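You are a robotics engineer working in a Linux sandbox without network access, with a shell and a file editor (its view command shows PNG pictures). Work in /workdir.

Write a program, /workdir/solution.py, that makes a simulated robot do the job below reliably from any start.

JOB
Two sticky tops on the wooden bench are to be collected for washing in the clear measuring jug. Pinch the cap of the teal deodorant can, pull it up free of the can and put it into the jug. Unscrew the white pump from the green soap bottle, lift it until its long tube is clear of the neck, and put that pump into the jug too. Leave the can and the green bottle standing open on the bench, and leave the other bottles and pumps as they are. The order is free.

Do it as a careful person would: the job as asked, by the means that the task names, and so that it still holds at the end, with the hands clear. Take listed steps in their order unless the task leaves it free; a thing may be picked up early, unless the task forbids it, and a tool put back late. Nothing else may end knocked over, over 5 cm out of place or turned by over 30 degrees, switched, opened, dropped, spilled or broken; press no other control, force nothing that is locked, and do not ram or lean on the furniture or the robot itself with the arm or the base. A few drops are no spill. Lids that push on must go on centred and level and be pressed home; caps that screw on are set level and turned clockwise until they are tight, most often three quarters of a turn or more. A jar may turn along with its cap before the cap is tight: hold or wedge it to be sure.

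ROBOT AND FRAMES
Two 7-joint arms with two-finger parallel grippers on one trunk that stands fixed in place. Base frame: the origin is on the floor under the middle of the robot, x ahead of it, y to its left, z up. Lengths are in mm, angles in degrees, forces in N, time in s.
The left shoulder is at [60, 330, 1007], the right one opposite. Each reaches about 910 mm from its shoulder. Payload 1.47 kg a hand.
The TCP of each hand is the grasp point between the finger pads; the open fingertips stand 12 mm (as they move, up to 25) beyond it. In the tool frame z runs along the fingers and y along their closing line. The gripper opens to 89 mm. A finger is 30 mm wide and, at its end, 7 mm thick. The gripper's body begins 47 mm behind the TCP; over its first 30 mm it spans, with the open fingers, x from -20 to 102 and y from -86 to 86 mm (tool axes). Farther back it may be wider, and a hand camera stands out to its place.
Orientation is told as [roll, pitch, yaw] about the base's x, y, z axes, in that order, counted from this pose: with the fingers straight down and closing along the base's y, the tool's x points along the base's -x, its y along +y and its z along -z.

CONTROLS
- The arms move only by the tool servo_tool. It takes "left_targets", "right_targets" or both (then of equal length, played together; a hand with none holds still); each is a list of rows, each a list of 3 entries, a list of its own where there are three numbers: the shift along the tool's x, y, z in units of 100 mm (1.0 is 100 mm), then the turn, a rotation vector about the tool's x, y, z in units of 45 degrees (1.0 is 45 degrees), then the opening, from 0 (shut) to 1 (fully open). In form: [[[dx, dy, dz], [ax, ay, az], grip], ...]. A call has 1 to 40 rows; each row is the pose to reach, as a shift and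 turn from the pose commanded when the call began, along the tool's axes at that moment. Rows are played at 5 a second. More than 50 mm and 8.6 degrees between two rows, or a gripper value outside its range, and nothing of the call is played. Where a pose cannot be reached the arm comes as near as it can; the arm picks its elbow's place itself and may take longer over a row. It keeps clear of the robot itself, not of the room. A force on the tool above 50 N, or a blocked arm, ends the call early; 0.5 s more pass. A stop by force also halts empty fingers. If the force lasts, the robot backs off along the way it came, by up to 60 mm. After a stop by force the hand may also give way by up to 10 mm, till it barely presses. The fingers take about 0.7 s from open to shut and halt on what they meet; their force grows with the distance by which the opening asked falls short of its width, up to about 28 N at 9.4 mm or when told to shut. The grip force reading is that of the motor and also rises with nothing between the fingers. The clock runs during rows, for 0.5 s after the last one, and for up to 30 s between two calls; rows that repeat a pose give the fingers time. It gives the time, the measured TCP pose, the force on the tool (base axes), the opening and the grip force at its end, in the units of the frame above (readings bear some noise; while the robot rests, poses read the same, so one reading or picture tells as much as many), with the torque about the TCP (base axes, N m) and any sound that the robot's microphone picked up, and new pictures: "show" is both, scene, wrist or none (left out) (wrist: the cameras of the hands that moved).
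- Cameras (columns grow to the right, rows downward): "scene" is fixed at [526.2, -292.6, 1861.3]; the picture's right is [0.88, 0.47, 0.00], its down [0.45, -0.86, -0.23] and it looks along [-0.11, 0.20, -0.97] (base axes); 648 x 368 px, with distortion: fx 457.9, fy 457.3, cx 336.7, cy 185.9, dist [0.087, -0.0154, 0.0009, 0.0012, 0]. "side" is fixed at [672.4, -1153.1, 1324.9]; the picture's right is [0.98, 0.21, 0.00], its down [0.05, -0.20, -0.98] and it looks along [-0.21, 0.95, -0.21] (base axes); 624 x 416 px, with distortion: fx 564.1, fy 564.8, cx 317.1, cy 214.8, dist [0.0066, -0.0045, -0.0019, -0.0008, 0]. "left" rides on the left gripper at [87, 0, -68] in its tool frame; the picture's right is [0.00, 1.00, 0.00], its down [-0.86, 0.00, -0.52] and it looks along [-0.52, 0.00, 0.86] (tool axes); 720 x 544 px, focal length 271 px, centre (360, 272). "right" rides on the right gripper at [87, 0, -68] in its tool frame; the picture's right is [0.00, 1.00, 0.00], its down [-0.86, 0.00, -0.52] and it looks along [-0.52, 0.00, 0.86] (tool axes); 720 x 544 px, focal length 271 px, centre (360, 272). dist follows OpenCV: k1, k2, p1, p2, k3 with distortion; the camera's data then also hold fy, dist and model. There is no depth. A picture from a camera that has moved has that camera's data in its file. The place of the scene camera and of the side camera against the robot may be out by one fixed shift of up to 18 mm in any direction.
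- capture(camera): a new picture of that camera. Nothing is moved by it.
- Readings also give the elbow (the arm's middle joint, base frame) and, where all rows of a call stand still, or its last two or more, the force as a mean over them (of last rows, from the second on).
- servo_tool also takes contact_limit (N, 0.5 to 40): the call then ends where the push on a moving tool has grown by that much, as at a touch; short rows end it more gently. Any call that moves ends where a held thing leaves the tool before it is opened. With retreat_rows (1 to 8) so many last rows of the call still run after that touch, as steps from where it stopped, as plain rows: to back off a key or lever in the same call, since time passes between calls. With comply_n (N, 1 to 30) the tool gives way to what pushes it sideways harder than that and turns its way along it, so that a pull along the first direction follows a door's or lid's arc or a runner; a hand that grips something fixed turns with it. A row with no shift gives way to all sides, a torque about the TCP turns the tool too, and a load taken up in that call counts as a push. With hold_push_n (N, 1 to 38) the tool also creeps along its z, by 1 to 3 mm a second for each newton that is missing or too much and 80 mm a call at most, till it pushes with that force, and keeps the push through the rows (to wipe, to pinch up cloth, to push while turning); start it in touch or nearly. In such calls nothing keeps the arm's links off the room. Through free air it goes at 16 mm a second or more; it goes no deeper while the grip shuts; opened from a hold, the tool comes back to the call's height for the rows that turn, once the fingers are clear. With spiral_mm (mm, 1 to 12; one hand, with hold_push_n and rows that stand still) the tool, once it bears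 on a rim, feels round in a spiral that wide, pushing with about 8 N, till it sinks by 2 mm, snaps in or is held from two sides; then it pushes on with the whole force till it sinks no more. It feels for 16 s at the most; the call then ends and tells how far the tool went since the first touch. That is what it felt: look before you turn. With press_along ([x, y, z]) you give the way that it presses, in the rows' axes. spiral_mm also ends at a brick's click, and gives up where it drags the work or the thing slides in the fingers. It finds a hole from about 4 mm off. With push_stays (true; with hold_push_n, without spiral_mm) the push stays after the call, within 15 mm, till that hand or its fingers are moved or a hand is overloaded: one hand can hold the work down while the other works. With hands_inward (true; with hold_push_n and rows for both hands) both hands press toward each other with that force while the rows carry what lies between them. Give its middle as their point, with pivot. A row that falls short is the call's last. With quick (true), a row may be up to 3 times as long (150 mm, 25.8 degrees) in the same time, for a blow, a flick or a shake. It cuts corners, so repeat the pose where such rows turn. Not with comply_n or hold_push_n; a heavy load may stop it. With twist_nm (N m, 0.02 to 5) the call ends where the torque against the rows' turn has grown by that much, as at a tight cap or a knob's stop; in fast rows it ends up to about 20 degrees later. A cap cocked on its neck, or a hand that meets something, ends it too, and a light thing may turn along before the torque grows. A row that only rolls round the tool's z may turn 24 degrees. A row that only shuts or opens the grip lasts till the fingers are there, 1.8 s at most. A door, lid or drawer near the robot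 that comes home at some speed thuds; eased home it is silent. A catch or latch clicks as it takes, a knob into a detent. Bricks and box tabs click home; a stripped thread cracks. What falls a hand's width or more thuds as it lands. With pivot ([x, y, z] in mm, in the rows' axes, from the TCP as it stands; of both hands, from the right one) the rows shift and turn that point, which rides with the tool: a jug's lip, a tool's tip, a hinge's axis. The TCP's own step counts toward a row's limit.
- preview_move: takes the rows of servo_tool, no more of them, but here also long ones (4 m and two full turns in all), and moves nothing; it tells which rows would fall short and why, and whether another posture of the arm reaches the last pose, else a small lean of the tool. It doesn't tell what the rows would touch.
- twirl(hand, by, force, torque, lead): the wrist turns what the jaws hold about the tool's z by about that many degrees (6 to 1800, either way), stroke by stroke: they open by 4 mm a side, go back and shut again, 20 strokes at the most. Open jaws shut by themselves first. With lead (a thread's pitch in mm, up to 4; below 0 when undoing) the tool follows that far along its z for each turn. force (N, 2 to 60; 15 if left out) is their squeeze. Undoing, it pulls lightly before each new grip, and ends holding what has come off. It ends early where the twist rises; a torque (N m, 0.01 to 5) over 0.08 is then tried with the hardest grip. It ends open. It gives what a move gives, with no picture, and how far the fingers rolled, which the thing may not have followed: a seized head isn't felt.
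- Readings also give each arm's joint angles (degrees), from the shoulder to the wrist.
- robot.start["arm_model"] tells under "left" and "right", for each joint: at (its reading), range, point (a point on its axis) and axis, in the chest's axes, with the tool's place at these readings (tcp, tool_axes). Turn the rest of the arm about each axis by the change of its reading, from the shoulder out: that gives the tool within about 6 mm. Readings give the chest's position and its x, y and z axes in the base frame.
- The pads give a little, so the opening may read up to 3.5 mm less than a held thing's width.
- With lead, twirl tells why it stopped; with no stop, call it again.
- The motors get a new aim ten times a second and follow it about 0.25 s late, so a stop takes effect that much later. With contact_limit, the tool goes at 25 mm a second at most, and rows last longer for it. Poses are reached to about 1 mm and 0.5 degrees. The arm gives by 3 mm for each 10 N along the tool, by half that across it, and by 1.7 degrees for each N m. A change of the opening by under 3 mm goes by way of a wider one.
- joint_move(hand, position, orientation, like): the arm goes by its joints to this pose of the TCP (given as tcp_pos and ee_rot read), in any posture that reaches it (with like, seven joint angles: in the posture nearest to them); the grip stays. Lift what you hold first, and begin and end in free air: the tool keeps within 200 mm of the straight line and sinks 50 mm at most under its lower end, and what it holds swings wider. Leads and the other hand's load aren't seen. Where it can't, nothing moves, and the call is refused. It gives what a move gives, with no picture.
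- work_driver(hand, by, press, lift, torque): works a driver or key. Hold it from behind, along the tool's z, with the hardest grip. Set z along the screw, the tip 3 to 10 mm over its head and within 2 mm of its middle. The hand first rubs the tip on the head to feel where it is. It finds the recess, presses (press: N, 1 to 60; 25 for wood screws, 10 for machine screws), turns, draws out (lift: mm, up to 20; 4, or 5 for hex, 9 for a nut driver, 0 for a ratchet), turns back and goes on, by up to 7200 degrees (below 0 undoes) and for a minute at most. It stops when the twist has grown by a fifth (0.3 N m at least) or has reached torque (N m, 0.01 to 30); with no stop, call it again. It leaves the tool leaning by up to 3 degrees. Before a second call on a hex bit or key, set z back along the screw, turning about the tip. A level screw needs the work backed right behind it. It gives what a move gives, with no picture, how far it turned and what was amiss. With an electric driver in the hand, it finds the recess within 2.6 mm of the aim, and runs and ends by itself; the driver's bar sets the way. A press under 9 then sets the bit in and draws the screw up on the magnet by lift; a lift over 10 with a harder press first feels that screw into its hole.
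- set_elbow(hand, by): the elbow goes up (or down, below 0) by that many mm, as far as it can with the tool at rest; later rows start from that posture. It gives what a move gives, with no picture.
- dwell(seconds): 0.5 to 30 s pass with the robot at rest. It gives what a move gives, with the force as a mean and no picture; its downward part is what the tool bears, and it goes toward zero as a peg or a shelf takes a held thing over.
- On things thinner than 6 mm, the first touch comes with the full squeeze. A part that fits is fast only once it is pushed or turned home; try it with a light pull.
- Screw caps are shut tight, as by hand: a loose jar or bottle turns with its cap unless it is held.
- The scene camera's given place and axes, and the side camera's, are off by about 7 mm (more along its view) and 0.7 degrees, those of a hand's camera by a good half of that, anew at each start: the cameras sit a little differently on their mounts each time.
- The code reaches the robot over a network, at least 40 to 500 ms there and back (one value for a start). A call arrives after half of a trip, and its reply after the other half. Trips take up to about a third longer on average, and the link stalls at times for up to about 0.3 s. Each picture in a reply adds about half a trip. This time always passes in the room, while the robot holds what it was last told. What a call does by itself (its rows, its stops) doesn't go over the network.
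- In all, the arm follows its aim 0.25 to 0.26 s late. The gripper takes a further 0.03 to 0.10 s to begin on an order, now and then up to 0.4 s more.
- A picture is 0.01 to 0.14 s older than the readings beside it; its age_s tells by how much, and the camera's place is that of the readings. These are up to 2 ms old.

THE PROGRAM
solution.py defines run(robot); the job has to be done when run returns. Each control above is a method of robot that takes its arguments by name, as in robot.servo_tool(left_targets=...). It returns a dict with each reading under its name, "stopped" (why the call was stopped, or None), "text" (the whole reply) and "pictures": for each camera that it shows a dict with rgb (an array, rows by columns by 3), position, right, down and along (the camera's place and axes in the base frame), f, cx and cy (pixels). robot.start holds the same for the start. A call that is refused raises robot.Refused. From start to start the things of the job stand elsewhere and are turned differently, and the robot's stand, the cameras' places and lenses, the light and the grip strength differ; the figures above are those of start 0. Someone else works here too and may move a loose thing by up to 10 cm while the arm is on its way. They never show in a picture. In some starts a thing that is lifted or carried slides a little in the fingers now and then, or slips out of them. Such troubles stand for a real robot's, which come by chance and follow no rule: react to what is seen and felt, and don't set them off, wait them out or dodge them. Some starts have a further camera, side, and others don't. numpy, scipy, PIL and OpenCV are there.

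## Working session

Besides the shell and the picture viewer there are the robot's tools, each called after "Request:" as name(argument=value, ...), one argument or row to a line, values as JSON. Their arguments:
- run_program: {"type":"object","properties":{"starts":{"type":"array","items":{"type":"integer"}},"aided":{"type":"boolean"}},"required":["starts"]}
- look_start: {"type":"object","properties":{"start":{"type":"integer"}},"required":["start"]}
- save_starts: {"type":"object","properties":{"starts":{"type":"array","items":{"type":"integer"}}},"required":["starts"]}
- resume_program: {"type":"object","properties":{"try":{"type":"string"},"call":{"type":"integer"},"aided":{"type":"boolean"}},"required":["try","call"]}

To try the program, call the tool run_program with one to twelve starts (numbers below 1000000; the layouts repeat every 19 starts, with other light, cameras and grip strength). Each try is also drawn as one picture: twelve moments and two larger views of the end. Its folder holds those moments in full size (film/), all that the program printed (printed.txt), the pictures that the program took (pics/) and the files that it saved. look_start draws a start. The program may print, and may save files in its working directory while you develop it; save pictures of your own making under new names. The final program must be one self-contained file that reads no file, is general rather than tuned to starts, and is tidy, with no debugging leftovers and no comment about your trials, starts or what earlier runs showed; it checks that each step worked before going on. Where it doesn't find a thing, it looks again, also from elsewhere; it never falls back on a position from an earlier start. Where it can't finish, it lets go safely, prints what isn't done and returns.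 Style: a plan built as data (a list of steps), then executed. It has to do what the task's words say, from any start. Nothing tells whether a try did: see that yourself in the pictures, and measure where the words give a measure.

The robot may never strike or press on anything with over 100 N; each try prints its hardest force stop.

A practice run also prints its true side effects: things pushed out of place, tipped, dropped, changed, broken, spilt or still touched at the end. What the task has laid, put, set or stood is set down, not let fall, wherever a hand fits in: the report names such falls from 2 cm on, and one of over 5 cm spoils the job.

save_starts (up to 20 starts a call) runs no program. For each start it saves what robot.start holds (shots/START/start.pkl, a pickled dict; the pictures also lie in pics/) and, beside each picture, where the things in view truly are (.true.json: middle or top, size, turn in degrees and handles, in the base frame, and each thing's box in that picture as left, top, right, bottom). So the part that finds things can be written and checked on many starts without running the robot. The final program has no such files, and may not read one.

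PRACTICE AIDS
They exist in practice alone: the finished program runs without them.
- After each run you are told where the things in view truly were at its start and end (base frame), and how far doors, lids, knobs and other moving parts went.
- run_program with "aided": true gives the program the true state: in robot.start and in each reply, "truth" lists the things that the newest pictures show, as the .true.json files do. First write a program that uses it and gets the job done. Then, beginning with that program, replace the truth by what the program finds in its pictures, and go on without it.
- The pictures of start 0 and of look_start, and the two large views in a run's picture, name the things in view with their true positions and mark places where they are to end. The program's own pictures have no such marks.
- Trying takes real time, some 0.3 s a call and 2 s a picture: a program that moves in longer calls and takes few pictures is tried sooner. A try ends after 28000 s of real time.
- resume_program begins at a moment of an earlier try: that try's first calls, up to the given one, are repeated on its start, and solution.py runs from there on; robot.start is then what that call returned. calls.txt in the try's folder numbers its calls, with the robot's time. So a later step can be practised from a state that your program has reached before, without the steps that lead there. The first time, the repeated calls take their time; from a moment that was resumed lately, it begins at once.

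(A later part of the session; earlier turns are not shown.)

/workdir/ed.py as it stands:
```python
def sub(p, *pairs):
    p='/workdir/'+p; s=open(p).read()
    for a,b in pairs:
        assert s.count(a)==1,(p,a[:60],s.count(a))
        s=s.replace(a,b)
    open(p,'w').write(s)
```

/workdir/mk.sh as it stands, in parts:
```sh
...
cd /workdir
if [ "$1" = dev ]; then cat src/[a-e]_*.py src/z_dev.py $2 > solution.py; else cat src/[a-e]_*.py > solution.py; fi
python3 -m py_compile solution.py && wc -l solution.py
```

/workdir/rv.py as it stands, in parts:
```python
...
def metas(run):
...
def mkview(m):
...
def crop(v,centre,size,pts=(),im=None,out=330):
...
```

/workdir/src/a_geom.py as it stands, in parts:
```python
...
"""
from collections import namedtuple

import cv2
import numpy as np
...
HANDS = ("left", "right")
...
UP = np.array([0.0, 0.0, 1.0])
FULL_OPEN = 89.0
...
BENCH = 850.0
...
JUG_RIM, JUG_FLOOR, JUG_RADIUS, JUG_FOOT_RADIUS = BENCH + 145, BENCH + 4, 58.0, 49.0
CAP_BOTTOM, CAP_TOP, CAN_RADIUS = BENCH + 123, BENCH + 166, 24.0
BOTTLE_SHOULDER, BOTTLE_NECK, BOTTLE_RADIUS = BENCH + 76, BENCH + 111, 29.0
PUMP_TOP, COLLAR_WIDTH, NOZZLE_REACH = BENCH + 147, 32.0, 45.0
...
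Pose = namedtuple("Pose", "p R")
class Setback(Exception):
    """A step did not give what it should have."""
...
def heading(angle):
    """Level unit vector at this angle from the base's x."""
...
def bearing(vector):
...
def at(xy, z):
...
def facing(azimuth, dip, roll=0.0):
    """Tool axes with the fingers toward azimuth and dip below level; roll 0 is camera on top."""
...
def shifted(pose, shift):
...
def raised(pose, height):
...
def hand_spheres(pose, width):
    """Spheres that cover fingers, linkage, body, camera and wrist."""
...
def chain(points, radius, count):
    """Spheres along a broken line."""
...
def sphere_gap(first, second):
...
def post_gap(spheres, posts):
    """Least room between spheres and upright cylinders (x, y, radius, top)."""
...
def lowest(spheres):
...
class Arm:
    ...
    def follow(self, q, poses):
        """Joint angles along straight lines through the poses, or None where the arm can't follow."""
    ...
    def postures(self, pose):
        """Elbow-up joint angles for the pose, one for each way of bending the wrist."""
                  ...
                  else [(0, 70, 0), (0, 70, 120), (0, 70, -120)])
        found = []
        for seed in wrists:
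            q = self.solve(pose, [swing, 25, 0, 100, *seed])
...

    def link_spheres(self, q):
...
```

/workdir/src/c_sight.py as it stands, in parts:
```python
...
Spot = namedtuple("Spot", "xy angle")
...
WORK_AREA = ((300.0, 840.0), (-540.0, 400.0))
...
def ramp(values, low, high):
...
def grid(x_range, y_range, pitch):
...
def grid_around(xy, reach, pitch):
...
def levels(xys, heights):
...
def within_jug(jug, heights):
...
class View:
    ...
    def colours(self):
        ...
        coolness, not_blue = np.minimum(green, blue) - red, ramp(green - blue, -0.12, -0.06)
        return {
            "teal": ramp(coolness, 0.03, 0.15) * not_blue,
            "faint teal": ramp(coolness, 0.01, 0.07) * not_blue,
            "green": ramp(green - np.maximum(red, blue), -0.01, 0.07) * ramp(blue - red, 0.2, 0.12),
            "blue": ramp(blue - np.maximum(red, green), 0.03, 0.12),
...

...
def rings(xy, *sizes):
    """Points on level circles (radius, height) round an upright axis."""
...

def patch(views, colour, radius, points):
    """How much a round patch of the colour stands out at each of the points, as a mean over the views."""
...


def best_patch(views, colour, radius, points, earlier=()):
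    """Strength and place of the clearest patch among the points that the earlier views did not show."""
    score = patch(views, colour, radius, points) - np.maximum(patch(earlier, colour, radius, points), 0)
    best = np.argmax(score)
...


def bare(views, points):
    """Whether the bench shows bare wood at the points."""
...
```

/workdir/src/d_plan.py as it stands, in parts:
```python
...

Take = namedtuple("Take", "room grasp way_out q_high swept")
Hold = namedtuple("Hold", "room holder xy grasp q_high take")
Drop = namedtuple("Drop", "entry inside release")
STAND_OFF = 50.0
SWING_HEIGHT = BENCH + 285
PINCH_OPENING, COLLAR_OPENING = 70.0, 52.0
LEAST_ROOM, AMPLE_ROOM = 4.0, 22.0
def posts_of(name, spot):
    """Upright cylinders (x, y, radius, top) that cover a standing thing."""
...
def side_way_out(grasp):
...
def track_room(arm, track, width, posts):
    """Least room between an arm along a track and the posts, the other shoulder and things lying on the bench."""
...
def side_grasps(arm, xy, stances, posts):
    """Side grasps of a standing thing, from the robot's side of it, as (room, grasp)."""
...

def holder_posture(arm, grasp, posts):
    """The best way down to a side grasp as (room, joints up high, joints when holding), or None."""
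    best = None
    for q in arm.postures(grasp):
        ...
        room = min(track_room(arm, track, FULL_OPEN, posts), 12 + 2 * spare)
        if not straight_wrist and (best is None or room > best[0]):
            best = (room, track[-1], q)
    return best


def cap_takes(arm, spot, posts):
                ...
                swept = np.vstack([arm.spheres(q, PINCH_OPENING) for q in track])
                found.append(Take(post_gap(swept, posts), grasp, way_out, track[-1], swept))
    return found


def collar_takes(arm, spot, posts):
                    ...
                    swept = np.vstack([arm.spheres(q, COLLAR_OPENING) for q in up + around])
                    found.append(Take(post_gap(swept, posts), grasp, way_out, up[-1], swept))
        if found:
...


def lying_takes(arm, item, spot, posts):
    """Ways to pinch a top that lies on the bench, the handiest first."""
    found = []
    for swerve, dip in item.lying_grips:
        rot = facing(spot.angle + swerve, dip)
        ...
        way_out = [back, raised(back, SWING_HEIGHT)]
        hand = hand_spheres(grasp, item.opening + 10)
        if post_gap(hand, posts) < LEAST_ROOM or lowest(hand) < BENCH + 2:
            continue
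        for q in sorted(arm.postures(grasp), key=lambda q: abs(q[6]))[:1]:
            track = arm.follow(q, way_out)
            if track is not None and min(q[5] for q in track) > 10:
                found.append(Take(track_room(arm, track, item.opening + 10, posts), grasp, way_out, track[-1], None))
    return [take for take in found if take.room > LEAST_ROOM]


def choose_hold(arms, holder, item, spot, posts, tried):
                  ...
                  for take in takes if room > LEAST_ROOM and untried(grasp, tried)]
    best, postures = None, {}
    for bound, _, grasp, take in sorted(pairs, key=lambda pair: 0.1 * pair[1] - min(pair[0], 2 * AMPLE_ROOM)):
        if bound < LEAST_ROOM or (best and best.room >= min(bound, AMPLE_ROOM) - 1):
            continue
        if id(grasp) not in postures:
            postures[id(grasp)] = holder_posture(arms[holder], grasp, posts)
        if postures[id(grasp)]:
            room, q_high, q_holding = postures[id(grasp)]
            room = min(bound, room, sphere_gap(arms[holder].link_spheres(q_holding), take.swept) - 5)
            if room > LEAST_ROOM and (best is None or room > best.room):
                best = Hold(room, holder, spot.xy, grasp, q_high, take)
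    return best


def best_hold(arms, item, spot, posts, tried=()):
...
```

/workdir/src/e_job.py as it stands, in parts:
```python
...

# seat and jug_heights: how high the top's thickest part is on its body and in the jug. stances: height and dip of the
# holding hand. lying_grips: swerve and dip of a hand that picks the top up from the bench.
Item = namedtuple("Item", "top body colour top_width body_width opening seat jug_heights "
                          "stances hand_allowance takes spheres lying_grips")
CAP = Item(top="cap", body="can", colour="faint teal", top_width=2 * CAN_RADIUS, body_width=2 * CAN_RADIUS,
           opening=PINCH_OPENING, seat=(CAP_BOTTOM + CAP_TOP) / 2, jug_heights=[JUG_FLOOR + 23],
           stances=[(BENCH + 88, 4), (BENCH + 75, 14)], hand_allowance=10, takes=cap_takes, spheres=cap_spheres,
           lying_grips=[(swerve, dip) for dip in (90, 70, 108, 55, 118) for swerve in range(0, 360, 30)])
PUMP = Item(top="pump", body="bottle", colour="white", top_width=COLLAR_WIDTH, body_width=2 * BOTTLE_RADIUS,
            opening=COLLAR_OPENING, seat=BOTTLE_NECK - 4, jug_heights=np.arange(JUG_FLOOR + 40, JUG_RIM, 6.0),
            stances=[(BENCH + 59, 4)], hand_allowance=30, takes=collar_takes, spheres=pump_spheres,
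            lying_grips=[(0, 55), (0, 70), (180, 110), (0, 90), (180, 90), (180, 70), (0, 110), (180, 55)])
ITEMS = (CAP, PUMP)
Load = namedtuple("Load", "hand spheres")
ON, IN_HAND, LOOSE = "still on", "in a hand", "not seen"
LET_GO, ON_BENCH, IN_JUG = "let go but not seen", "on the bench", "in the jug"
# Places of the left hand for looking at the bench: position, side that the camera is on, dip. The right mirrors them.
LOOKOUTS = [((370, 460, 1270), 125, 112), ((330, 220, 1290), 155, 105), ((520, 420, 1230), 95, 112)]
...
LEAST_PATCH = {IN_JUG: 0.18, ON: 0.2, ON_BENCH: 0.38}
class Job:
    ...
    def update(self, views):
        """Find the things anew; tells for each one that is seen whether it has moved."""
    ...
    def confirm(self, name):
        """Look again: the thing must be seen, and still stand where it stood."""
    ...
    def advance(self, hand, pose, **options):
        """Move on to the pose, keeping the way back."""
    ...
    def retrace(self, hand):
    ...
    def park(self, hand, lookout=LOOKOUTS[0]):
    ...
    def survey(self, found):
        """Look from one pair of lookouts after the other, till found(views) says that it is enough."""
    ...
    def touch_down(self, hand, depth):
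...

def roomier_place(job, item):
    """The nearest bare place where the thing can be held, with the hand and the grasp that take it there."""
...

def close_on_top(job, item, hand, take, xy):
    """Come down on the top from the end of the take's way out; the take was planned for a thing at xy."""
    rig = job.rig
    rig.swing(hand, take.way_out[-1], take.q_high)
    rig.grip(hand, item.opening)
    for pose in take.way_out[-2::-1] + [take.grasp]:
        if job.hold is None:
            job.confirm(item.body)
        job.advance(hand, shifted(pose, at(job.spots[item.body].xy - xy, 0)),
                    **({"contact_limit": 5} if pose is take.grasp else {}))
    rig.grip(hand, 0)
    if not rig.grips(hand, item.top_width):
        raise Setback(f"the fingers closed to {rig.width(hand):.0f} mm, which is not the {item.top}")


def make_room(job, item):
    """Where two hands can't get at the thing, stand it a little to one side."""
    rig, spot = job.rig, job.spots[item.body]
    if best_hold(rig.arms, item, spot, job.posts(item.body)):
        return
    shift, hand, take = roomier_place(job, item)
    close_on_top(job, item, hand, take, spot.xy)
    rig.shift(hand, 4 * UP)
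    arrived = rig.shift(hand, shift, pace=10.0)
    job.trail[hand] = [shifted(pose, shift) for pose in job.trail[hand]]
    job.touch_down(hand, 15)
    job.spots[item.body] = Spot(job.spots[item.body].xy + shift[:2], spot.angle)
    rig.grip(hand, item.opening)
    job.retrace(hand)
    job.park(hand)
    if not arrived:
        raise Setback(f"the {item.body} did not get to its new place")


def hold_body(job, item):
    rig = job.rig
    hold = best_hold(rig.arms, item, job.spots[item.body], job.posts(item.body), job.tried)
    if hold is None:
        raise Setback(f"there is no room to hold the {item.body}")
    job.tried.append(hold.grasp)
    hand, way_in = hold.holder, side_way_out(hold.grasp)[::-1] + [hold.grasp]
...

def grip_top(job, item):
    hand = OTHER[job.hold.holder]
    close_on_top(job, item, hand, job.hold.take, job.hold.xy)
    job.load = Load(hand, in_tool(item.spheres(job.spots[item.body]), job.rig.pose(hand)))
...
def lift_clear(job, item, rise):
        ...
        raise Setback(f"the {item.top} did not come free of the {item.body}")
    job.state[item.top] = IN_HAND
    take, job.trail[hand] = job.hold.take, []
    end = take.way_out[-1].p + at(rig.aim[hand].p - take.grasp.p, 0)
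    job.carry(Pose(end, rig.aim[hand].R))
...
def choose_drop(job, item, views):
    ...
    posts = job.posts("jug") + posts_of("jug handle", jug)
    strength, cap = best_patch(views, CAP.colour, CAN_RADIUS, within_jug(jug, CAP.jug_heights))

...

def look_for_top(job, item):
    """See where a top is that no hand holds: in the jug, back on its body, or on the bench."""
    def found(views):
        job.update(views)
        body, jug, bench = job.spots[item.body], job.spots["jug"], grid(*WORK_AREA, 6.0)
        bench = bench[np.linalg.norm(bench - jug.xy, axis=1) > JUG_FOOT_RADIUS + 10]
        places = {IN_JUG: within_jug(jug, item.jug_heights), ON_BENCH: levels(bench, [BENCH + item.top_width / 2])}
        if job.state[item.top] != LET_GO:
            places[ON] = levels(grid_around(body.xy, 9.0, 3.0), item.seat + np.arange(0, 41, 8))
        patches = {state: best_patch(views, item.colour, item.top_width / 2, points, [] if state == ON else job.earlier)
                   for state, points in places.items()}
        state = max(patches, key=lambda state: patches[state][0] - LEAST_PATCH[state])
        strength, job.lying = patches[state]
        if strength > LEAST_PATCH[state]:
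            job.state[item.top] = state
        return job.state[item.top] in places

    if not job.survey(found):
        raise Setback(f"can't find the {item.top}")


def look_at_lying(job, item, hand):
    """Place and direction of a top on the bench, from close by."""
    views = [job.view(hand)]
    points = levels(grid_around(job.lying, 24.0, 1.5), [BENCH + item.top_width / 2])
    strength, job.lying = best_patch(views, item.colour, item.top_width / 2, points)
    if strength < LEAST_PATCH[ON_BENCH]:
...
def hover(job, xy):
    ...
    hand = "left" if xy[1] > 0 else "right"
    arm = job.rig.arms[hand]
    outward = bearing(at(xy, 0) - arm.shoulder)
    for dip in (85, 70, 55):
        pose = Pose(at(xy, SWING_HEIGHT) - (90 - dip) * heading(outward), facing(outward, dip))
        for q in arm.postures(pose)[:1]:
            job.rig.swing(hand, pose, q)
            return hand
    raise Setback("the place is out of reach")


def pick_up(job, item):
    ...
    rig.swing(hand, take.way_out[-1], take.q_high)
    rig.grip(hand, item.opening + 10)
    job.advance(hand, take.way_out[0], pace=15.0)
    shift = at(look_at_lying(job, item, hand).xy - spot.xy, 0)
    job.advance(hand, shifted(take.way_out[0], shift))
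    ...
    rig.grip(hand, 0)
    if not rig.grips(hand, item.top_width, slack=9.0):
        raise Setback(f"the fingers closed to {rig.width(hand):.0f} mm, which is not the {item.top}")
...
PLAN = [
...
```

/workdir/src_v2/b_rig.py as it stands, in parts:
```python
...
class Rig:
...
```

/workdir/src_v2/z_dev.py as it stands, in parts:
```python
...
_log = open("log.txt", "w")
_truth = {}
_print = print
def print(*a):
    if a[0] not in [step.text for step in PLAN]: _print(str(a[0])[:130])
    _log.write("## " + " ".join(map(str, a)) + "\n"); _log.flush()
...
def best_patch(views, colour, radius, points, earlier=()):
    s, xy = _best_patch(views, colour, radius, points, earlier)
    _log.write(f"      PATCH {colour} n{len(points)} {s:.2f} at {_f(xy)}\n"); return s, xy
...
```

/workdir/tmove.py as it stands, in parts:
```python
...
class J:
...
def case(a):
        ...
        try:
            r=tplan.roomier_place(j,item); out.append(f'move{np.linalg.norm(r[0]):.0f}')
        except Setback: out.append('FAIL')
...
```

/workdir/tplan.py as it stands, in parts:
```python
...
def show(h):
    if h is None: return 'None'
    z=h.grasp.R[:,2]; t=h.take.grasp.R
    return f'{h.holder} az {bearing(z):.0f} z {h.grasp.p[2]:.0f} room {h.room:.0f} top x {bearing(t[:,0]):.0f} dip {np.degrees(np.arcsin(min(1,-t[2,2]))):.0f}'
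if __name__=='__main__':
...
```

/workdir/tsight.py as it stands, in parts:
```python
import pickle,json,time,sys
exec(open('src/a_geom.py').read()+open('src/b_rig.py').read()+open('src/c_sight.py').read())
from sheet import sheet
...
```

```bash
cd /workdir && cp -r src src_v3 && python3 - <<'E'
from ed import sub
sub('src/d_plan.py',
('''Take = namedtuple("Take", "room grasp way_out q_high swept")
Hold = namedtuple("Hold", "room holder xy grasp q_high take")
''','''# A take is a grasp with its way out; q_high are the joint angles at the end of that way, and swept is the space that
# the arm needs. A hold is a pair of takes, of the body and of its top, planned for a thing at xy.
Take = namedtuple("Take", "room grasp opening way_out q_high swept")
Hold = namedtuple("Hold", "room holder xy body top")
'''),
('''def holder_posture(arm, grasp, posts):
    """The best way down to a side grasp as (room, joints up high, joints when holding), or None."""
''','''def side_take(arm, grasp, posts):
    """The best way down to a side grasp, or None."""
'''),
('''        if not straight_wrist and (best is None or room > best[0]):
            best = (room, track[-1], q)
    return best
''','''        if not straight_wrist and room > (best.room if best else LEAST_ROOM):
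            best = Take(room, grasp, FULL_OPEN, side_way_out(grasp), track[-1], arm.link_spheres(q))
    return best


def body_takes(arm, item, spot, posts):
    """The roomiest ways to take the body from the side."""
    grasps = sorted(side_grasps(arm, spot.xy, item.stances[:1], posts), key=lambda entry: -entry[0])
    takes = (side_take(arm, grasp, posts) for room, grasp in grasps if room > LEAST_ROOM)
    return list(islice(filter(None, takes), 4))
'''),
('''Take(post_gap(swept, posts), grasp, way_out, track[-1], swept))''','''Take(post_gap(swept, posts), grasp, PINCH_OPENING, way_out, track[-1], swept))'''),
('''Take(post_gap(swept, posts), grasp, way_out, up[-1], swept))''','''Take(post_gap(swept, posts), grasp, COLLAR_OPENING, way_out, up[-1], swept))'''),
('''    found = []
    for swerve, dip in item.lying_grips:''','''    found, opening = [], item.opening + 10
    for swerve, dip in item.lying_grips:'''),
('''hand = hand_spheres(grasp, item.opening + 10)''','''hand = hand_spheres(grasp, opening)'''),
('''Take(track_room(arm, track, item.opening + 10, posts), grasp, way_out, track[-1], None))''','''Take(track_room(arm, track, opening, posts), grasp, opening, way_out, track[-1], hand))'''),
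('''    best, postures = None, {}
''','''    best, sides = None, {}
'''),
('''        if id(grasp) not in postures:
            postures[id(grasp)] = holder_posture(arms[holder], grasp, posts)
        if postures[id(grasp)]:
            room, q_high, q_holding = postures[id(grasp)]
            room = min(bound, room, sphere_gap(arms[holder].link_spheres(q_holding), take.swept) - 5)
            if room > LEAST_ROOM and (best is None or room > best.room):
                best = Hold(room, holder, spot.xy, grasp, q_high, take)
''','''        if id(grasp) not in sides:
            sides[id(grasp)] = side_take(arms[holder], grasp, posts)
        side = sides[id(grasp)]
        if side:
            room = min(bound, side.room, sphere_gap(side.swept, take.swept) - 5)
            if room > (best.room if best else LEAST_ROOM):
                best = Hold(room, holder, spot.xy, side, take)
'''))
sub('src/a_geom.py',('''from collections import namedtuple
''','''from collections import namedtuple
from itertools import islice
'''))
s=open('src/e_job.py').read()
a=s.index('def roomier_place'); b=s.index('def grip_top')
s=s[:a]+'''def close_on_top(job, item, hand, take, xy):
    """Come down on the top from the end of the take's way out; the take was planned for a thing at xy."""
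    rig = job.rig
    rig.swing(hand, take.way_out[-1], take.q_high)
    rig.grip(hand, take.opening)
    for pose in take.way_out[-2::-1] + [take.grasp]:
        if job.hold is None:
            job.confirm(item.body)
        job.advance(hand, shifted(pose, at(job.spots[item.body].xy - xy, 0)),
                    **({"contact_limit": 5} if pose is take.grasp else {}))
    rig.grip(hand, 0)
    if not rig.grips(hand, item.top_width):
        raise Setback(f"the fingers closed to {rig.width(hand):.0f} mm, which is not the {item.top}")


def close_on_body(job, item, hand, take, xy):
    """Come down beside the body and take it from the side; the take was planned for a thing at xy."""
    rig = job.rig
    rig.swing(hand, take.way_out[-1], take.q_high)
    for pose in take.way_out[-2::-1] + [take.grasp]:
        job.confirm(item.body)
        goal = shifted(pose, at(job.spots[item.body].xy - xy, 0))
        if post_gap(hand_spheres(goal, take.opening), job.posts(item.body)) < -2:
            raise Setback(f"something stands in the way to the {item.body}")
        job.advance(hand, goal, **({"contact_limit": 6} if pose is take.grasp else {}))
    job.confirm(item.body)
    rig.grip(hand, 0)
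    if not rig.grips(hand, item.body_width):
        raise Setback(f"the fingers closed to {rig.width(hand):.0f} mm, which is not the {item.body}")
    # Closing has centred the thing between the fingers.
    spot, pose = job.spots[item.body], rig.pose(hand)
    across = pose.R[:2, 1]
    job.spots[item.body] = Spot(spot.xy + across * np.dot(pose.p[:2] - spot.xy, across), spot.angle)


def roomier_place(job, item):
    """The shift to the nearest bare place where the thing can be held, and how one hand takes it there."""
    arms, spot, posts = job.rig.arms, job.spots[item.body], job.posts(item.body)
    views = job.look()
    ways = [(close_on_top, hand, take) for hand in HANDS for take in item.takes(arms[hand], spot, posts)]
    ways.sort(key=lambda way: -min(way[2].room, AMPLE_ROOM))
    ways += [(close_on_body, hand, take) for hand in HANDS for take in body_takes(arms[hand], item, spot, posts)]
    for reach, toward in [(reach, heading(a)) for reach in (30, 44, 70, 100) for a in range(0, 360, 45)]:
        shift = reach * toward
        new, short = (Spot(spot.xy + share * toward[:2], spot.angle) for share in (reach, reach - 12))
        swept = chain([at(spot.xy, BENCH + 50) + 0.3 * shift, at(new.xy, BENCH + 50)], item.body_width / 2, 5)
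        ground = rings(new.xy, (item.body_width / 2 + 5, BENCH), (item.body_width / 4, BENCH))
        ground = ground[np.linalg.norm(ground[:, :2] - spot.xy, axis=1) > item.body_width / 2 + 8]
        if post_gap(swept, posts) < 8 or not bare(views, ground):
            continue
        hold = best_hold(arms, item, short, posts) and best_hold(arms, item, new, posts)
        for close_on, hand, take in ways if hold and hold.room > 2 * LEAST_ROOM else []:
            here = [take.grasp] + take.way_out
            track = arms[hand].follow(take.q_high, here[::-1] + [shifted(pose, shift) for pose in here])
            if track and track_room(arms[hand], track, take.opening, posts) > LEAST_ROOM:
                return shift, close_on, hand, take
    raise Setback(f"there is no room to hold the {item.body}")


def make_room(job, item):
    """Where two hands can't get at the thing, stand it a little to one side."""
    rig, spot = job.rig, job.spots[item.body]
    if best_hold(rig.arms, item, spot, job.posts(item.body)):
        return
    shift, close_on, hand, take = roomier_place(job, item)
    close_on(job, item, hand, take, spot.xy)
    rig.shift(hand, 4 * UP)
    arrived = rig.shift(hand, shift, pace=10.0)
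    job.trail[hand] = [shifted(pose, shift) for pose in job.trail[hand]]
    job.touch_down(hand, 15)
    job.spots[item.body] = Spot(job.spots[item.body].xy + shift[:2], spot.angle)
    rig.grip(hand, take.opening)
    job.retrace(hand)
    job.park(hand)
    if not arrived:
        raise Setback(f"the {item.body} did not get to its new place")


def hold_body(job, item):
    hold = best_hold(job.rig.arms, item, job.spots[item.body], job.posts(item.body), job.tried)
    if hold is None:
        raise Setback(f"there is no room to hold the {item.body}")
    job.tried.append(hold.body.grasp)
    close_on_body(job, item, hold.holder, hold.body, hold.xy)
    job.hold = hold


'''+s[b:]
s=s.replace('job.hold.take','job.hold.top').replace('rig.grip(hand, item.opening + 10)','rig.grip(hand, take.opening)')
open('src/e_job.py','w').write(s)
sub('tplan.py',('z=h.grasp.R[:,2]; t=h.take.grasp.R','z=h.body.grasp.R[:,2]; t=h.top.grasp.R'),('h.grasp.p[2]','h.body.grasp.p[2]'))
sub('tmove.py',("""out.append(f'move{np.linalg.norm(r[0]):.0f}')""","""out.append(f'{r[1].__name__[9:]}{np.linalg.norm(r[0]):.0f}')"""))
E
./mk.sh dev; time OMP_NUM_THREADS=1 timeout 570 python3 tmove.py 380 2 jug
```

```text
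1497 solution.py
jug [{'ok': 348, 'top30': 11, 'top70': 2, 'top44': 17, 'FAIL': 2}, {'top70': 21, 'ok': 303, 'body30': 1, 'top44': 23, 'top30': 19, 'top100': 6, 'FAIL': 5, 'body70': 2}] longest 21
   51 13 ['ok', 'FAIL 5s'] (420, -392, 0) (500, 180, 90) (436, 109, -65) (670, 80, 0)
   84 8 ['FAIL 6s', 'ok'] (721, -203, 0) (500, 180, 90) (616, -208, 93) (670, 80, 0)
   154 2 ['FAIL 1s', 'ok'] (355, -203, 0) (500, 230, 90) (416, -119, -98) (670, 130, 0)
   177 6 ['ok', 'FAIL 9s'] (510, -109, 0) (550, 180, 90) (414, 104, 93) (720, 80, 0)
   225 16 ['ok', 'FAIL 7s'] (479, -197, 0) (500, 230, 90) (396, 136, 8) (670, 130, 0)
   234 6 ['ok', 'FAIL 7s'] (510, -109, 0) (550, 180, 90) (424, 97, 93) (720, 80, 0)
   329 6 ['ok', 'FAIL 7s'] (510, -109, 0) (550, 180, 90) (436, 97, 93) (720, 80, 0)
real	6m26.482s
user	12m39.087s
sys	0m3.260s
```

```bash
cd /workdir && sed -i 's/for reach in (30, 44, 70, 100) for a in range(0, 360, 45)\]/for reach in (30, 44, 70, 100, 140) for a in range(0, 360, 45)]/' src/e_job.py && cat > t2.py <<'E'
from tmove import *
with Pool(2) as p:
    for r in p.map(case,[('jug',k) for k in (51,84,154,177,225,234,329)],1): print(r[1],r[3],*r[4].values())
E
OMP_NUM_THREADS=1 python3 t2.py; time OMP_NUM_THREADS=1 timeout 500 python3 tmove.py 95 2 can bottle
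```

```text
51 ['ok', 'body140 7s'] (420, -392, 0) (500, 180, 90) (436, 109, -65) (670, 80, 0)
84 ['FAIL 8s', 'ok'] (721, -203, 0) (500, 180, 90) (616, -208, 93) (670, 80, 0)
154 ['FAIL 2s', 'ok'] (355, -203, 0) (500, 230, 90) (416, -119, -98) (670, 130, 0)
177 ['ok', 'top140 10s'] (510, -109, 0) (550, 180, 90) (414, 104, 93) (720, 80, 0)
225 ['ok', 'FAIL 11s'] (479, -197, 0) (500, 230, 90) (396, 136, 8) (670, 130, 0)
234 ['ok', 'top140 10s'] (510, -109, 0) (550, 180, 90) (424, 97, 93) (720, 80, 0)
329 ['ok', 'top140 9s'] (510, -109, 0) (550, 180, 90) (436, 97, 93) (720, 80, 0)
can [{'ok': 78, 'top44': 8, 'top70': 3, 'top30': 4, 'top140': 1, 'top100': 1}, {'ok': 90, 'top44': 5}] longest 45
bottle [{'ok': 90, 'top44': 5}, {'ok': 85, 'body30': 2, 'top44': 3, 'top30': 3, 'top70': 2}] longest 16
real	3m32.298s
user	6m37.571s
sys	0m0.806s
```

```bash
cd /workdir && cat > t3.py <<'E'
from tplan import *
for i,xy in ((0,(499,-36)),(8,(685,7))):
    T=truth(i); P=[p for n,sp in T.items() for p in posts_of(n,sp)]
    print(i,[(int(a),int(b),r,t) for a,b,r,t in P])
    spot=Spot(np.array(xy,float),0); item=CAP; opening=80
    for hand in HANDS:
        arm=arms[hand]; out=[]
        for swerve,dip in item.lying_grips:
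            rot = facing(spot.angle + swerve, dip)
            grasp = Pose(at(spot.xy, BENCH + item.top_width / 2) - 12 * rot[:, 2], rot)
            grasp = shifted(grasp, UP * max(0, BENCH + 4 - lowest(hand_spheres(grasp, item.top_width))))
            back = shifted(grasp, 30 * UP - 40 * rot[:, 2]); way_out = [back, raised(back, SWING_HEIGHT)]
            h = hand_spheres(grasp, opening); g=post_gap(h,P)
            if g<0: continue
            qs=arm.postures(grasp); s=f'{swerve}/{dip} g{g:.0f} lo{lowest(h)-BENCH:.0f}'
            if not qs: s+=' noIK'
            else:
                q=sorted(qs,key=lambda q:abs(q[6]))[0]; tr=arm.follow(q,way_out)
                s+=' notrack' if tr is None else f' q5 {min(q[5] for q in tr):.0f} room {track_room(arm,tr,opening,P):.0f}'
            out.append(s)
        print(hand,' | '.join(out))
E
python3 t3.py; grep -n 'SEEN' runs/016_start0/log.txt | sed -n '8,11p'; grep -n 'SEEN' runs/016_start8/log.txt | sed -n '8,11p'
cat > t4.py <<'E'
from rv import *
M=metas('016_start12'); print([m['n'] for m in M])
L=open('runs/016_start12/log.txt').read().split('\n')
k=[i for i,l in enumerate(L) if l.startswith('## see that the cap')][0]
n=int(L[k+1].split()[0]); V=[mkview(m) for m in M if m['n']>=n][:6]
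ims=[crop(v,[480,71,900],110,[[472,71,875]],out=260) for v in V]+[crop(v,[480,71,900],110,im=v.maps['faint teal'],out=260) for v in V]
cv2.imwrite('v/t4.png',np.vstack([np.hstack(ims[:6]),np.hstack(ims[6:])])[...,::-1])
E
python3 t4.py
```

```text
0 [(655, -259, 24.0, 1016.0), (500, 130, 29.0, 961.0), (500, 130, 16, 997.0), (500, 150, 10, 997.0), (500, 167, 8, 997.0), (407, -65, 59.0, 995.0), (390, -118, 18, 995.0), (429, 2, 11, 989.0), (436, 23, 11, 983.0), (670, 30, 29.0, 961.0)]
left 0/108 g14 lo17 notrack | 30/108 g14 lo17 notrack | 0/118 g21 lo16 notrack | 30/118 g9 lo16 notrack
right 0/108 g14 lo17 notrack | 30/108 g14 lo17 notrack | 0/118 g21 lo16 notrack | 30/118 g9 lo16 notrack
8 [(721, -203, 24.0, 1016.0), (500, 180, 29.0, 961.0), (500, 180, 16, 997.0), (500, 200, 10, 997.0), (500, 217, 8, 997.0), (546, -157, 59.0, 995.0), (549, -212, 18, 995.0), (542, -85, 11, 989.0), (541, -63, 11, 983.0), (670, 80, 29.0, 961.0)]
left 60/90 g6 lo19 notrack | 150/90 g3 lo19 noIK | 240/90 g6 lo19 notrack | 270/90 g0 lo19 notrack | 300/90 g1 lo19 notrack | 330/90 g3 lo19 notrack | 60/70 g13 lo17 notrack | 90/70 g13 lo17 noIK | 120/70 g13 lo17 noIK | 150/70 g8 lo17 noIK | 240/108 g13 lo17 notrack | 270/108 g29 lo17 noIK | 300/108 g29 lo17 noIK | 330/108 g7 lo17 noIK | 60/55 g12 lo15 notrack | 90/55 g29 lo15 noIK | 120/55 g29 lo15 noIK | 150/55 g10 lo15 noIK | 240/118 g10 lo16 notrack | 270/118 g37 lo16 noIK | 300/118 g32 lo16 noIK | 330/118 g9 lo16 noIK
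right 60/90 g6 lo19 noIK | 150/90 g3 lo19 noIK | 240/90 g6 lo19 noIK | 270/90 g0 lo19 noIK | 300/90 g1 lo19 noIK | 330/90 g3 lo19 noIK | 60/70 g13 lo17 notrack | 90/70 g13 lo17 notrack | 120/70 g13 lo17 noIK | 150/70 g8 lo17 noIK | 240/108 g13 lo17 notrack | 270/108 g29 lo17 notrack | 300/108 g29 lo17 noIK | 330/108 g7 lo17 noIK | 60/55 g12 lo15 q5 24 room -13 | 90/55 g29 lo15 notrack | 120/55 g29 lo15 noIK | 150/55 g10 lo15 noIK | 240/118 g10 lo16 q5 39 room -7 | 270/118 g37 lo16 notrack | 300/118 g32 lo16 noIK | 330/118 g9 lo16 noIK
73:      SEEN bottle 499.4,135.4 90; jug 402.9,-61.9 69; blue bottle 668.9,31.7 -180
87:      SEEN bottle 499.4,135.3 90; jug 402.9,-61.9 69; blue bottle 668.9,31.7 -180
100:      SEEN bottle 499.4,135.2 90; jug 402.9,-61.9 69; blue bottle 669.6,30.4 -180
113:      SEEN bottle 499.4,135.1 90; jug 402.9,-61.9 69; blue bottle 669.6,30.5 -180
75:      SEEN bottle 504.1,172.8 105; jug 543.7,-160.8 93; blue bottle 678.8,65.2 -180
89:      SEEN bottle 504.0,172.2 105; jug 543.7,-160.8 93; blue bottle 681.5,66.1 -180
102:      SEEN bottle 503.9,173.0 105; jug 543.7,-160.7 93; blue bottle 680.6,67.6 -180
115:      SEEN bottle 504.5,172.4 105; jug 543.8,-160.7 93; blue bottle 681.9,65.6 -180
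[0, 0, 3, 4, 6, 7, 9, 10, 12, 13, 15, 16, 30, 31, 41, 42, 44, 49, 54, 55, 57, 58, 61, 67, 68, 71, 72, 75, 76, 79, 80, 83, 84, 87, 88, 91, 92, 95, 96, 99, 100, 103, 104, 107, 108, 111, 112, 115, 116, 119, 120, 123, 124, 127, 128, 131, 132, 135, 136, 139, 140, 143, 144, 147, 148, 151, 152, 154, 155, 157, 158, 160, 161, 163, 164, 209, 210, 219, 220, 222, 226, 231, 232, 234, 235, 238, 244, 245, 246, 247]
```

View /workdir/v/t4.png

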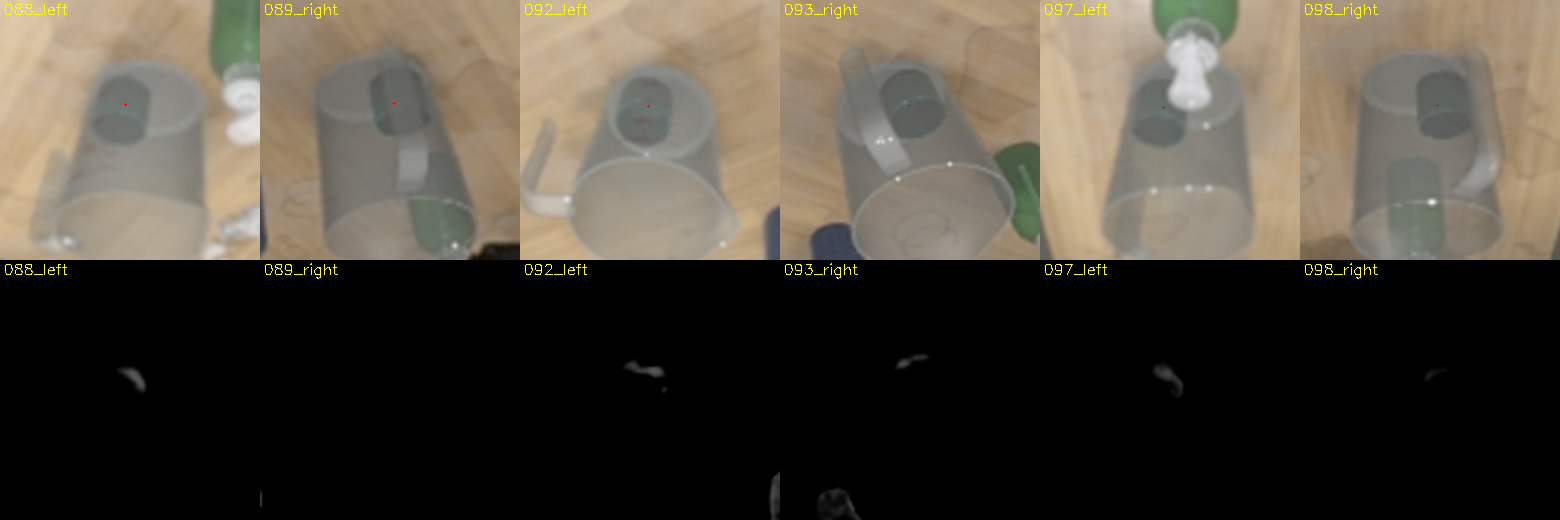

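```bash
cd /workdir && cat > t5.py <<'E'
from tplan import *
import tplan
from multiprocessing import Pool
def case(k):
    rng=np.random.default_rng(k); T=truth(k%19); item=ITEMS[k%2]
    P=[p for n,sp in T.items() for p in posts_of(n,sp)]
    while True:
        xy=T['jug'].xy+rng.uniform()*(T[item.body].xy-T['jug'].xy)+rng.normal(0,90,2); spot=Spot(xy,rng.uniform(0,360) if item is PUMP else 0)
        if 370<xy[0]<760 and post_gap(np.array([[*xy,875,24]]),P)>0: break
    return item.top,any(tplan.lying_takes(arms[h],item,spot,P) for h in HANDS)
if __name__=='__main__':
    import collections
    with Pool(2) as p: print(sorted(collections.Counter(p.map(case,range(304))).items()))
    for i,xy in ((0,(499,-36)),(8,(685,7))):
        T=truth(i); P=[p for n,sp in T.items() for p in posts_of(n,sp)]
        print([[int(t.room) for t in tplan.lying_takes(arms[h],CAP,Spot(np.array(xy,float),0),P)] for h in HANDS])
E
OMP_NUM_THREADS=1 python3 t5.py
python3 - <<'E'
from ed import sub
sub('src/d_plan.py',
('''def lying_takes(arm, item, spot, posts):
    """Ways to pinch a top that lies on the bench, the handiest first."""
    found, opening = [], item.opening + 10
''','''def overhead(arm, xy):
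    """A pose high over a place that the arm can take, with its joint angles."""
    outward = bearing(at(xy, 0) - arm.shoulder)
    for dip in (85, 70, 55):
        pose = Pose(at(xy, SWING_HEIGHT) - (90 - dip) * heading(outward), facing(outward, dip))
        for q in arm.postures(pose)[:1]:
            return pose, q
    return None, None


def lying_takes(arm, item, spot, posts):
    """Ways to pinch a top that lies on the bench, the handiest first."""
    found, opening = [], item.opening + 10
    high, _ = overhead(arm, spot.xy)
'''),
('''    for swerve, dip in item.lying_grips:
''','''    for swerve, dip in item.lying_grips if high else ():
'''),
('''        way_out = [back, raised(back, SWING_HEIGHT)]
        hand = hand_spheres(grasp, opening)''','''        righted = Rotation.align_vectors([high.R[:, 2]], [rot[:, 2]])[0].as_matrix() @ rot
        way_out = [back, raised(back, JUG_RIM), Pose(high.p, righted)]
        hand = hand_spheres(grasp, opening)'''))
E
python3 -c "import scipy;print(scipy.__version__)"; OMP_NUM_THREADS=1 python3 t5.py
```

```text
[(('cap', False), 21), (('cap', True), 131), (('pump', False), 63), (('pump', True), 89)]
[[], []]
[[], []]
1.16.1
[(('cap', False), 15), (('cap', True), 137), (('pump', False), 52), (('pump', True), 100)]
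[[14, 12], [14, 12, 20]]
[[], [13, 12, 8, 29, 18, 26]]
```

```bash
cd /workdir && python3 - <<'E'
from ed import sub
sub('src/d_plan.py',
('''        for q in sorted(arm.postures(grasp), key=lambda q: abs(q[6]))[:1]:
            track = arm.follow(q, way_out)
            if track is not None and min(q[5] for q in track) > 10:
                found.append(Take(track_room(arm, track, opening, posts), grasp, opening, way_out, track[-1], hand))
''','''        for q in sorted(arm.postures(grasp), key=lambda q: abs(q[6])):
            track = arm.follow(q, way_out)
            if track is not None and min(q[5] for q in track) > 10:
                found.append(Take(track_room(arm, track, opening, posts), grasp, opening, way_out, track[-1], hand))
                break
'''))
sub('src/e_job.py',
('''            lying_grips=[(0, 55), (0, 70), (180, 110), (0, 90), (180, 90), (180, 70), (0, 110), (180, 55)])''',
'''            lying_grips=[(swerve + skew, dip) for skew in (0, -20, 20) for swerve, dip in
                         [(0, 55), (0, 70), (180, 110), (0, 90), (180, 90), (180, 70), (0, 110), (180, 55)]])'''),
('''    arm = job.rig.arms[hand]
    outward = bearing(at(xy, 0) - arm.shoulder)
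    for dip in (85, 70, 55):
        pose = Pose(at(xy, SWING_HEIGHT) - (90 - dip) * heading(outward), facing(outward, dip))
        for q in arm.postures(pose)[:1]:
            job.rig.swing(hand, pose, q)
            return hand
    raise Setback("the place is out of reach")
''','''    pose, q = overhead(job.rig.arms[hand], xy)
    if pose is None:
        raise Setback("the place is out of reach")
    job.rig.swing(hand, pose, q)
    return hand
'''),
('''    job.advance(hand, take.way_out[0], pace=15.0)
''','''    for pose in take.way_out[-2::-1]:
        job.advance(hand, pose, pace=15.0)
'''),
('''    if not rig.grips(hand, item.top_width, slack=9.0):''','''    if not rig.grips(hand, item.top_width + 5, slack=14.0):'''),
('''    job.state[item.top] = IN_HAND
    job.retrace(hand)
''','''    job.state[item.top], job.trail[hand] = IN_HAND, []
    job.carry(*[shifted(pose, shift) for pose in take.way_out[:-1]], take.way_out[-1], pace=15.0)
'''))
E
OMP_NUM_THREADS=1 python3 t5.py
cat > t6.py <<'E'
from rv import *
import re
def dim(v,lo,hi):
    total=v.rgb.sum(axis=2)+12; red,green,blue=np.moveaxis(v.rgb,2,0)/total
    bench=v.maps['bench'][::4,::4]>.5; light=np.median(total[::4,::4][bench]); warmth=red-blue
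    wood=max(float(np.percentile(warmth[::4,::4][bench],70)),.08)
    return np.maximum(v.maps['faint teal'],ramp(total/light,hi,lo)*ramp(warmth/wood,.4,.15)*ramp(green-blue,-.12,-.06)*ramp(green-blue,.09,.05))
for d in sorted(glob.glob('runs/01[1-6]_*')):
    run=d[5:]
    try: M=metas(run)
    except Exception as e: continue
    L=open(d+'/log.txt').read().split('\n'); out=[]; seen=0
    V={m['n']:m for m in M}
    ns=[m['n'] for m in M if m['n']>0]; E=[mkview(V[n]) for n in ns[:2]]
    for v in E: v.maps['dim']=dim(v,.45,.75)
    for k,l in enumerate(L):
        if l.startswith(('## see that the cap','## look where the cap')) and 'capture' in L[k+1] and seen<2:
            seen+=1; n=int(L[k+1].split()[0]); W=[mkview(V[n]),mkview(V[n+1])]
            s=[x for x in L[k:k+8] if 'SEEN' in x][0]; m=re.search(r'jug (\S+),(\S+) ',s)
            if not m: continue
            jug=Spot(np.array([float(m[1]),float(m[2])]),0)
            for v in W: v.maps['dim']=dim(v,.45,.75)
            P=within_jug(jug,CAP.jug_heights)
            out.append(f"{l[3:6]} {best_patch(W,'faint teal',24,P,E)[0]:.2f}>{best_patch(W,'dim',24,P,E)[0]:.2f}")
    print(run[1:3],run[9:],*out,end=' | ')
E
python3 t6.py
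```

```text
[(('cap', False), 15), (('cap', True), 137), (('pump', False), 35), (('pump', True), 117)]
[[14, 12], [14, 12, 20]]
[[], [13, 12, 8, 29, 18, 26]]
11 0 loo 0.00>0.00 see 0.91>0.88 | 11 12 loo 0.00>0.01 loo 0.00>0.00 | 11 3 loo 0.01>0.01 loo 0.02>0.02 | 11 8 loo 0.00>0.04 loo 0.00>0.04 | 12 1 loo 0.00>0.01 see 0.62>0.71 | 12 14 loo 0.00>0.00 see 0.06>0.50 | 12 5 loo 0.00>0.01 loo 0.00>0.01 | 12 9 loo 0.00>0.00 see 0.49>0.58 | 13 10 see 0.75>0.80 | 13 11 | 13 7 see 0.44>0.66 | 14 209 see 0.66>0.82 | 14 210 see 0.55>0.62 | 14 211 see 0.70>0.74 | 14 212 see 0.60>0.75 | 14 213 see 0.67>0.78 | 14 214 see 0.64>0.73 | 14 215 see 0.56>0.73 | 14 216 see 0.46>0.60 | 14 217 see 0.38>0.62 | 14 218 see 0.80>0.77 | 14 219 see 0.69>0.75 | 14 220 see 0.77>0.79 | 15 221 see 0.59>0.68 | 15 222 see 0.50>0.67 | 15 223 see 0.62>0.80 | 15 224 see 0.59>0.78 | 15 225 see 0.53>0.65 | 15 226 see 0.83>0.79 | 15 227 see 0.45>0.58 | 15 310562 see 0.35>0.42 | 15 4731 see 0.50>0.71 | 15 58203 see 0.74>0.76 | 15 77414 see 0.54>0.63 | 15 902117 see 0.76>0.79 | 16 0 loo 0.00>0.00 loo 0.00>0.00 | 16 12 loo 0.00>0.01 see 0.04>0.37 | 16 17 loo 0.02>0.02 see 0.70>0.70 | 16 3 loo 0.25>0.22 see 0.32>0.33 | 16 6 loo 0.00>0.00 loo 0.00>0.00 | 16 8 loo 0.00>0.00 loo 0.00>0.00 | 
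```

```bash
cd /workdir && python3 - <<'E'
from ed import sub
sub('src/c_sight.py',
('''        return {
            "teal": ramp(coolness, 0.03, 0.15) * not_blue,
            "faint teal": ramp(coolness, 0.01, 0.07) * not_blue,
''','''        dusk = ramp(total / light, 0.75, 0.45) * ramp(warmth / wood, 0.4, 0.15) * ramp(green - blue, 0.09, 0.05)
        return {
            "teal": ramp(coolness, 0.03, 0.15) * not_blue,
            "faint teal": ramp(coolness, 0.01, 0.07) * not_blue,
            "dim teal": np.maximum(ramp(coolness, 0.01, 0.07), dusk) * not_blue,
'''))
sub('src/e_job.py',
('''# seat and jug_heights: how high the top's thickest part is on its body and in the jug. stances: height and dip of the
# holding hand. lying_grips: swerve and dip of a hand that picks the top up from the bench.
Item = namedtuple("Item", "top body colour top_width body_width opening seat jug_heights "
                          "stances hand_allowance takes spheres lying_grips")
CAP = Item(top="cap", body="can", colour="faint teal", top_width=2 * CAN_RADIUS, body_width=2 * CAN_RADIUS,
           opening=PINCH_OPENING, seat=(CAP_BOTTOM + CAP_TOP) / 2, jug_heights=[JUG_FLOOR + 23],
''','''# seat and jug_heights: how high the top's thickest part is on its body and in the jug. jug_colour: its colour through
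# the jug's wall. stances: height and dip of the holding hand. lying_grips: swerve and dip of a hand that picks the top
# up from the bench.
Item = namedtuple("Item", "top body colour jug_colour top_width body_width opening seat jug_heights "
                          "stances hand_allowance takes spheres lying_grips")
CAP = Item(top="cap", body="can", colour="faint teal", jug_colour="dim teal",
           top_width=2 * CAN_RADIUS, body_width=2 * CAN_RADIUS,
           opening=PINCH_OPENING, seat=(CAP_BOTTOM + CAP_TOP) / 2, jug_heights=[JUG_FLOOR + 23],
'''),
('''PUMP = Item(top="pump", body="bottle", colour="white", top_width=COLLAR_WIDTH, body_width=2 * BOTTLE_RADIUS,
''','''PUMP = Item(top="pump", body="bottle", colour="white", jug_colour="white",
            top_width=COLLAR_WIDTH, body_width=2 * BOTTLE_RADIUS,
'''),
('''ON, IN_HAND, LOOSE = "still on", "in a hand", "not seen"
LET_GO, ON_BENCH, IN_JUG = "let go but not seen", "on the bench", "in the jug"
''','''ON, IN_HAND, LOOSE = "still on", "in a hand", "out of the hand and not in the jug"
LET_GO, ON_BENCH, IN_JUG = "let go but not seen in the jug", "on the bench", "in the jug"
'''))
s=open('src/e_job.py').read()
a=s.index('def look_for_top'); b=s.index('def look_at_lying')
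s=s[:a]+'''def look_for_top(job, item):
    """See where a top is that no hand holds: in the jug, on the bench, or back on its body."""
    states = [IN_JUG, ON_BENCH] if job.state[item.top] == LET_GO else [IN_JUG, ON_BENCH, ON]

    def found(views):
        job.update(views)
        body, jug, bench = job.spots[item.body], job.spots["jug"], grid(*WORK_AREA, 6.0)
        bench = bench[np.linalg.norm(bench - jug.xy, axis=1) > JUG_FOOT_RADIUS + 10]
        searches = {IN_JUG: (item.jug_colour, within_jug(jug, item.jug_heights), job.earlier),
                    ON_BENCH: (item.colour, levels(bench, [BENCH + item.top_width / 2]), job.earlier),
                    ON: (item.colour, levels(grid_around(body.xy, 9.0, 3.0), item.seat + np.arange(0, 41, 8)), [])}
        patches = {state: best_patch(views, item.top_width / 2, *searches[state]) for state in states}
        state = max(states, key=lambda state: patches[state][0] - LEAST_PATCH[state])
        strength, job.lying = patches[state]
        if strength > LEAST_PATCH[state]:
            job.state[item.top] = state
            return True
        # Glints in the jug can be told from a top only at the first lookouts, where the earlier views were taken.
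        states[:] = [state for state in states if state != IN_JUG]
        return False

    if not job.survey(found):
        raise Setback(f"can't find the {item.top}")


'''+s[b:]
s=s.replace('best_patch(views, CAP.colour, CAN_RADIUS, within','best_patch(views, CAN_RADIUS, CAP.colour, within').replace('best_patch(views, item.colour, item.top_width / 2, points)','best_patch(views, item.top_width / 2, item.colour, points)')
open('src/e_job.py','w').write(s)
sub('src/c_sight.py',
('def patch(views, colour, radius, points):','def patch(views, radius, colour, points):'),
('def best_patch(views, colour, radius, points, earlier=()):','def best_patch(views, radius, colour, points, earlier=()):'),
('patch(views, colour, radius, points) - np.maximum(patch(earlier, colour, radius, points), 0)','patch(views, radius, colour, points) - np.maximum(patch(earlier, radius, colour, points), 0)'))
sub('src/z_dev.py',('def best_patch(views, colour, radius, points, earlier=()):','def best_patch(views, radius, colour, points, earlier=()):'),('_best_patch(views, colour, radius,','_best_patch(views, radius, colour,'),
('''    if a[0] not in [step.text for step in PLAN]: _print(str(a[0])[:130])''','''    if a[0] not in [step.text for step in PLAN] + _said[-1:]: _print(str(a[0])[:130]); _said.append(a[0])'''),
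('_truth = {}\n','_truth = {}\n_said = []\n'))
E
grep -n 'patch(' src/*.py | cut -c1-130; ./mk.sh dev faults.py; awk 'length>120{print FILENAME": "FNR": "length}' src/[a-e]_*.py
```

```text
src/c_sight.py:223:def patch(views, radius, colour, points):
src/c_sight.py:233:def best_patch(views, radius, colour, points, earlier=()):
src/c_sight.py:235:    score = patch(views, radius, colour, points) - np.maximum(patch(earlier, radius, colour, points), 0)
src/e_job.py:374:    strength, cap = best_patch(views, CAN_RADIUS, CAP.colour, within_jug(jug, CAP.jug_heights))
src/e_job.py:435:        patches = {state: best_patch(views, item.top_width / 2, *searches[state]) for state in states}
src/e_job.py:453:    strength, job.lying = best_patch(views, item.top_width / 2, item.colour, points)
src/z_dev.py:56:def best_patch(views, radius, colour, points, earlier=()):
src/z_dev.py:57:    s, xy = _best_patch(views, radius, colour, points, earlier)
1544 solution.py
```

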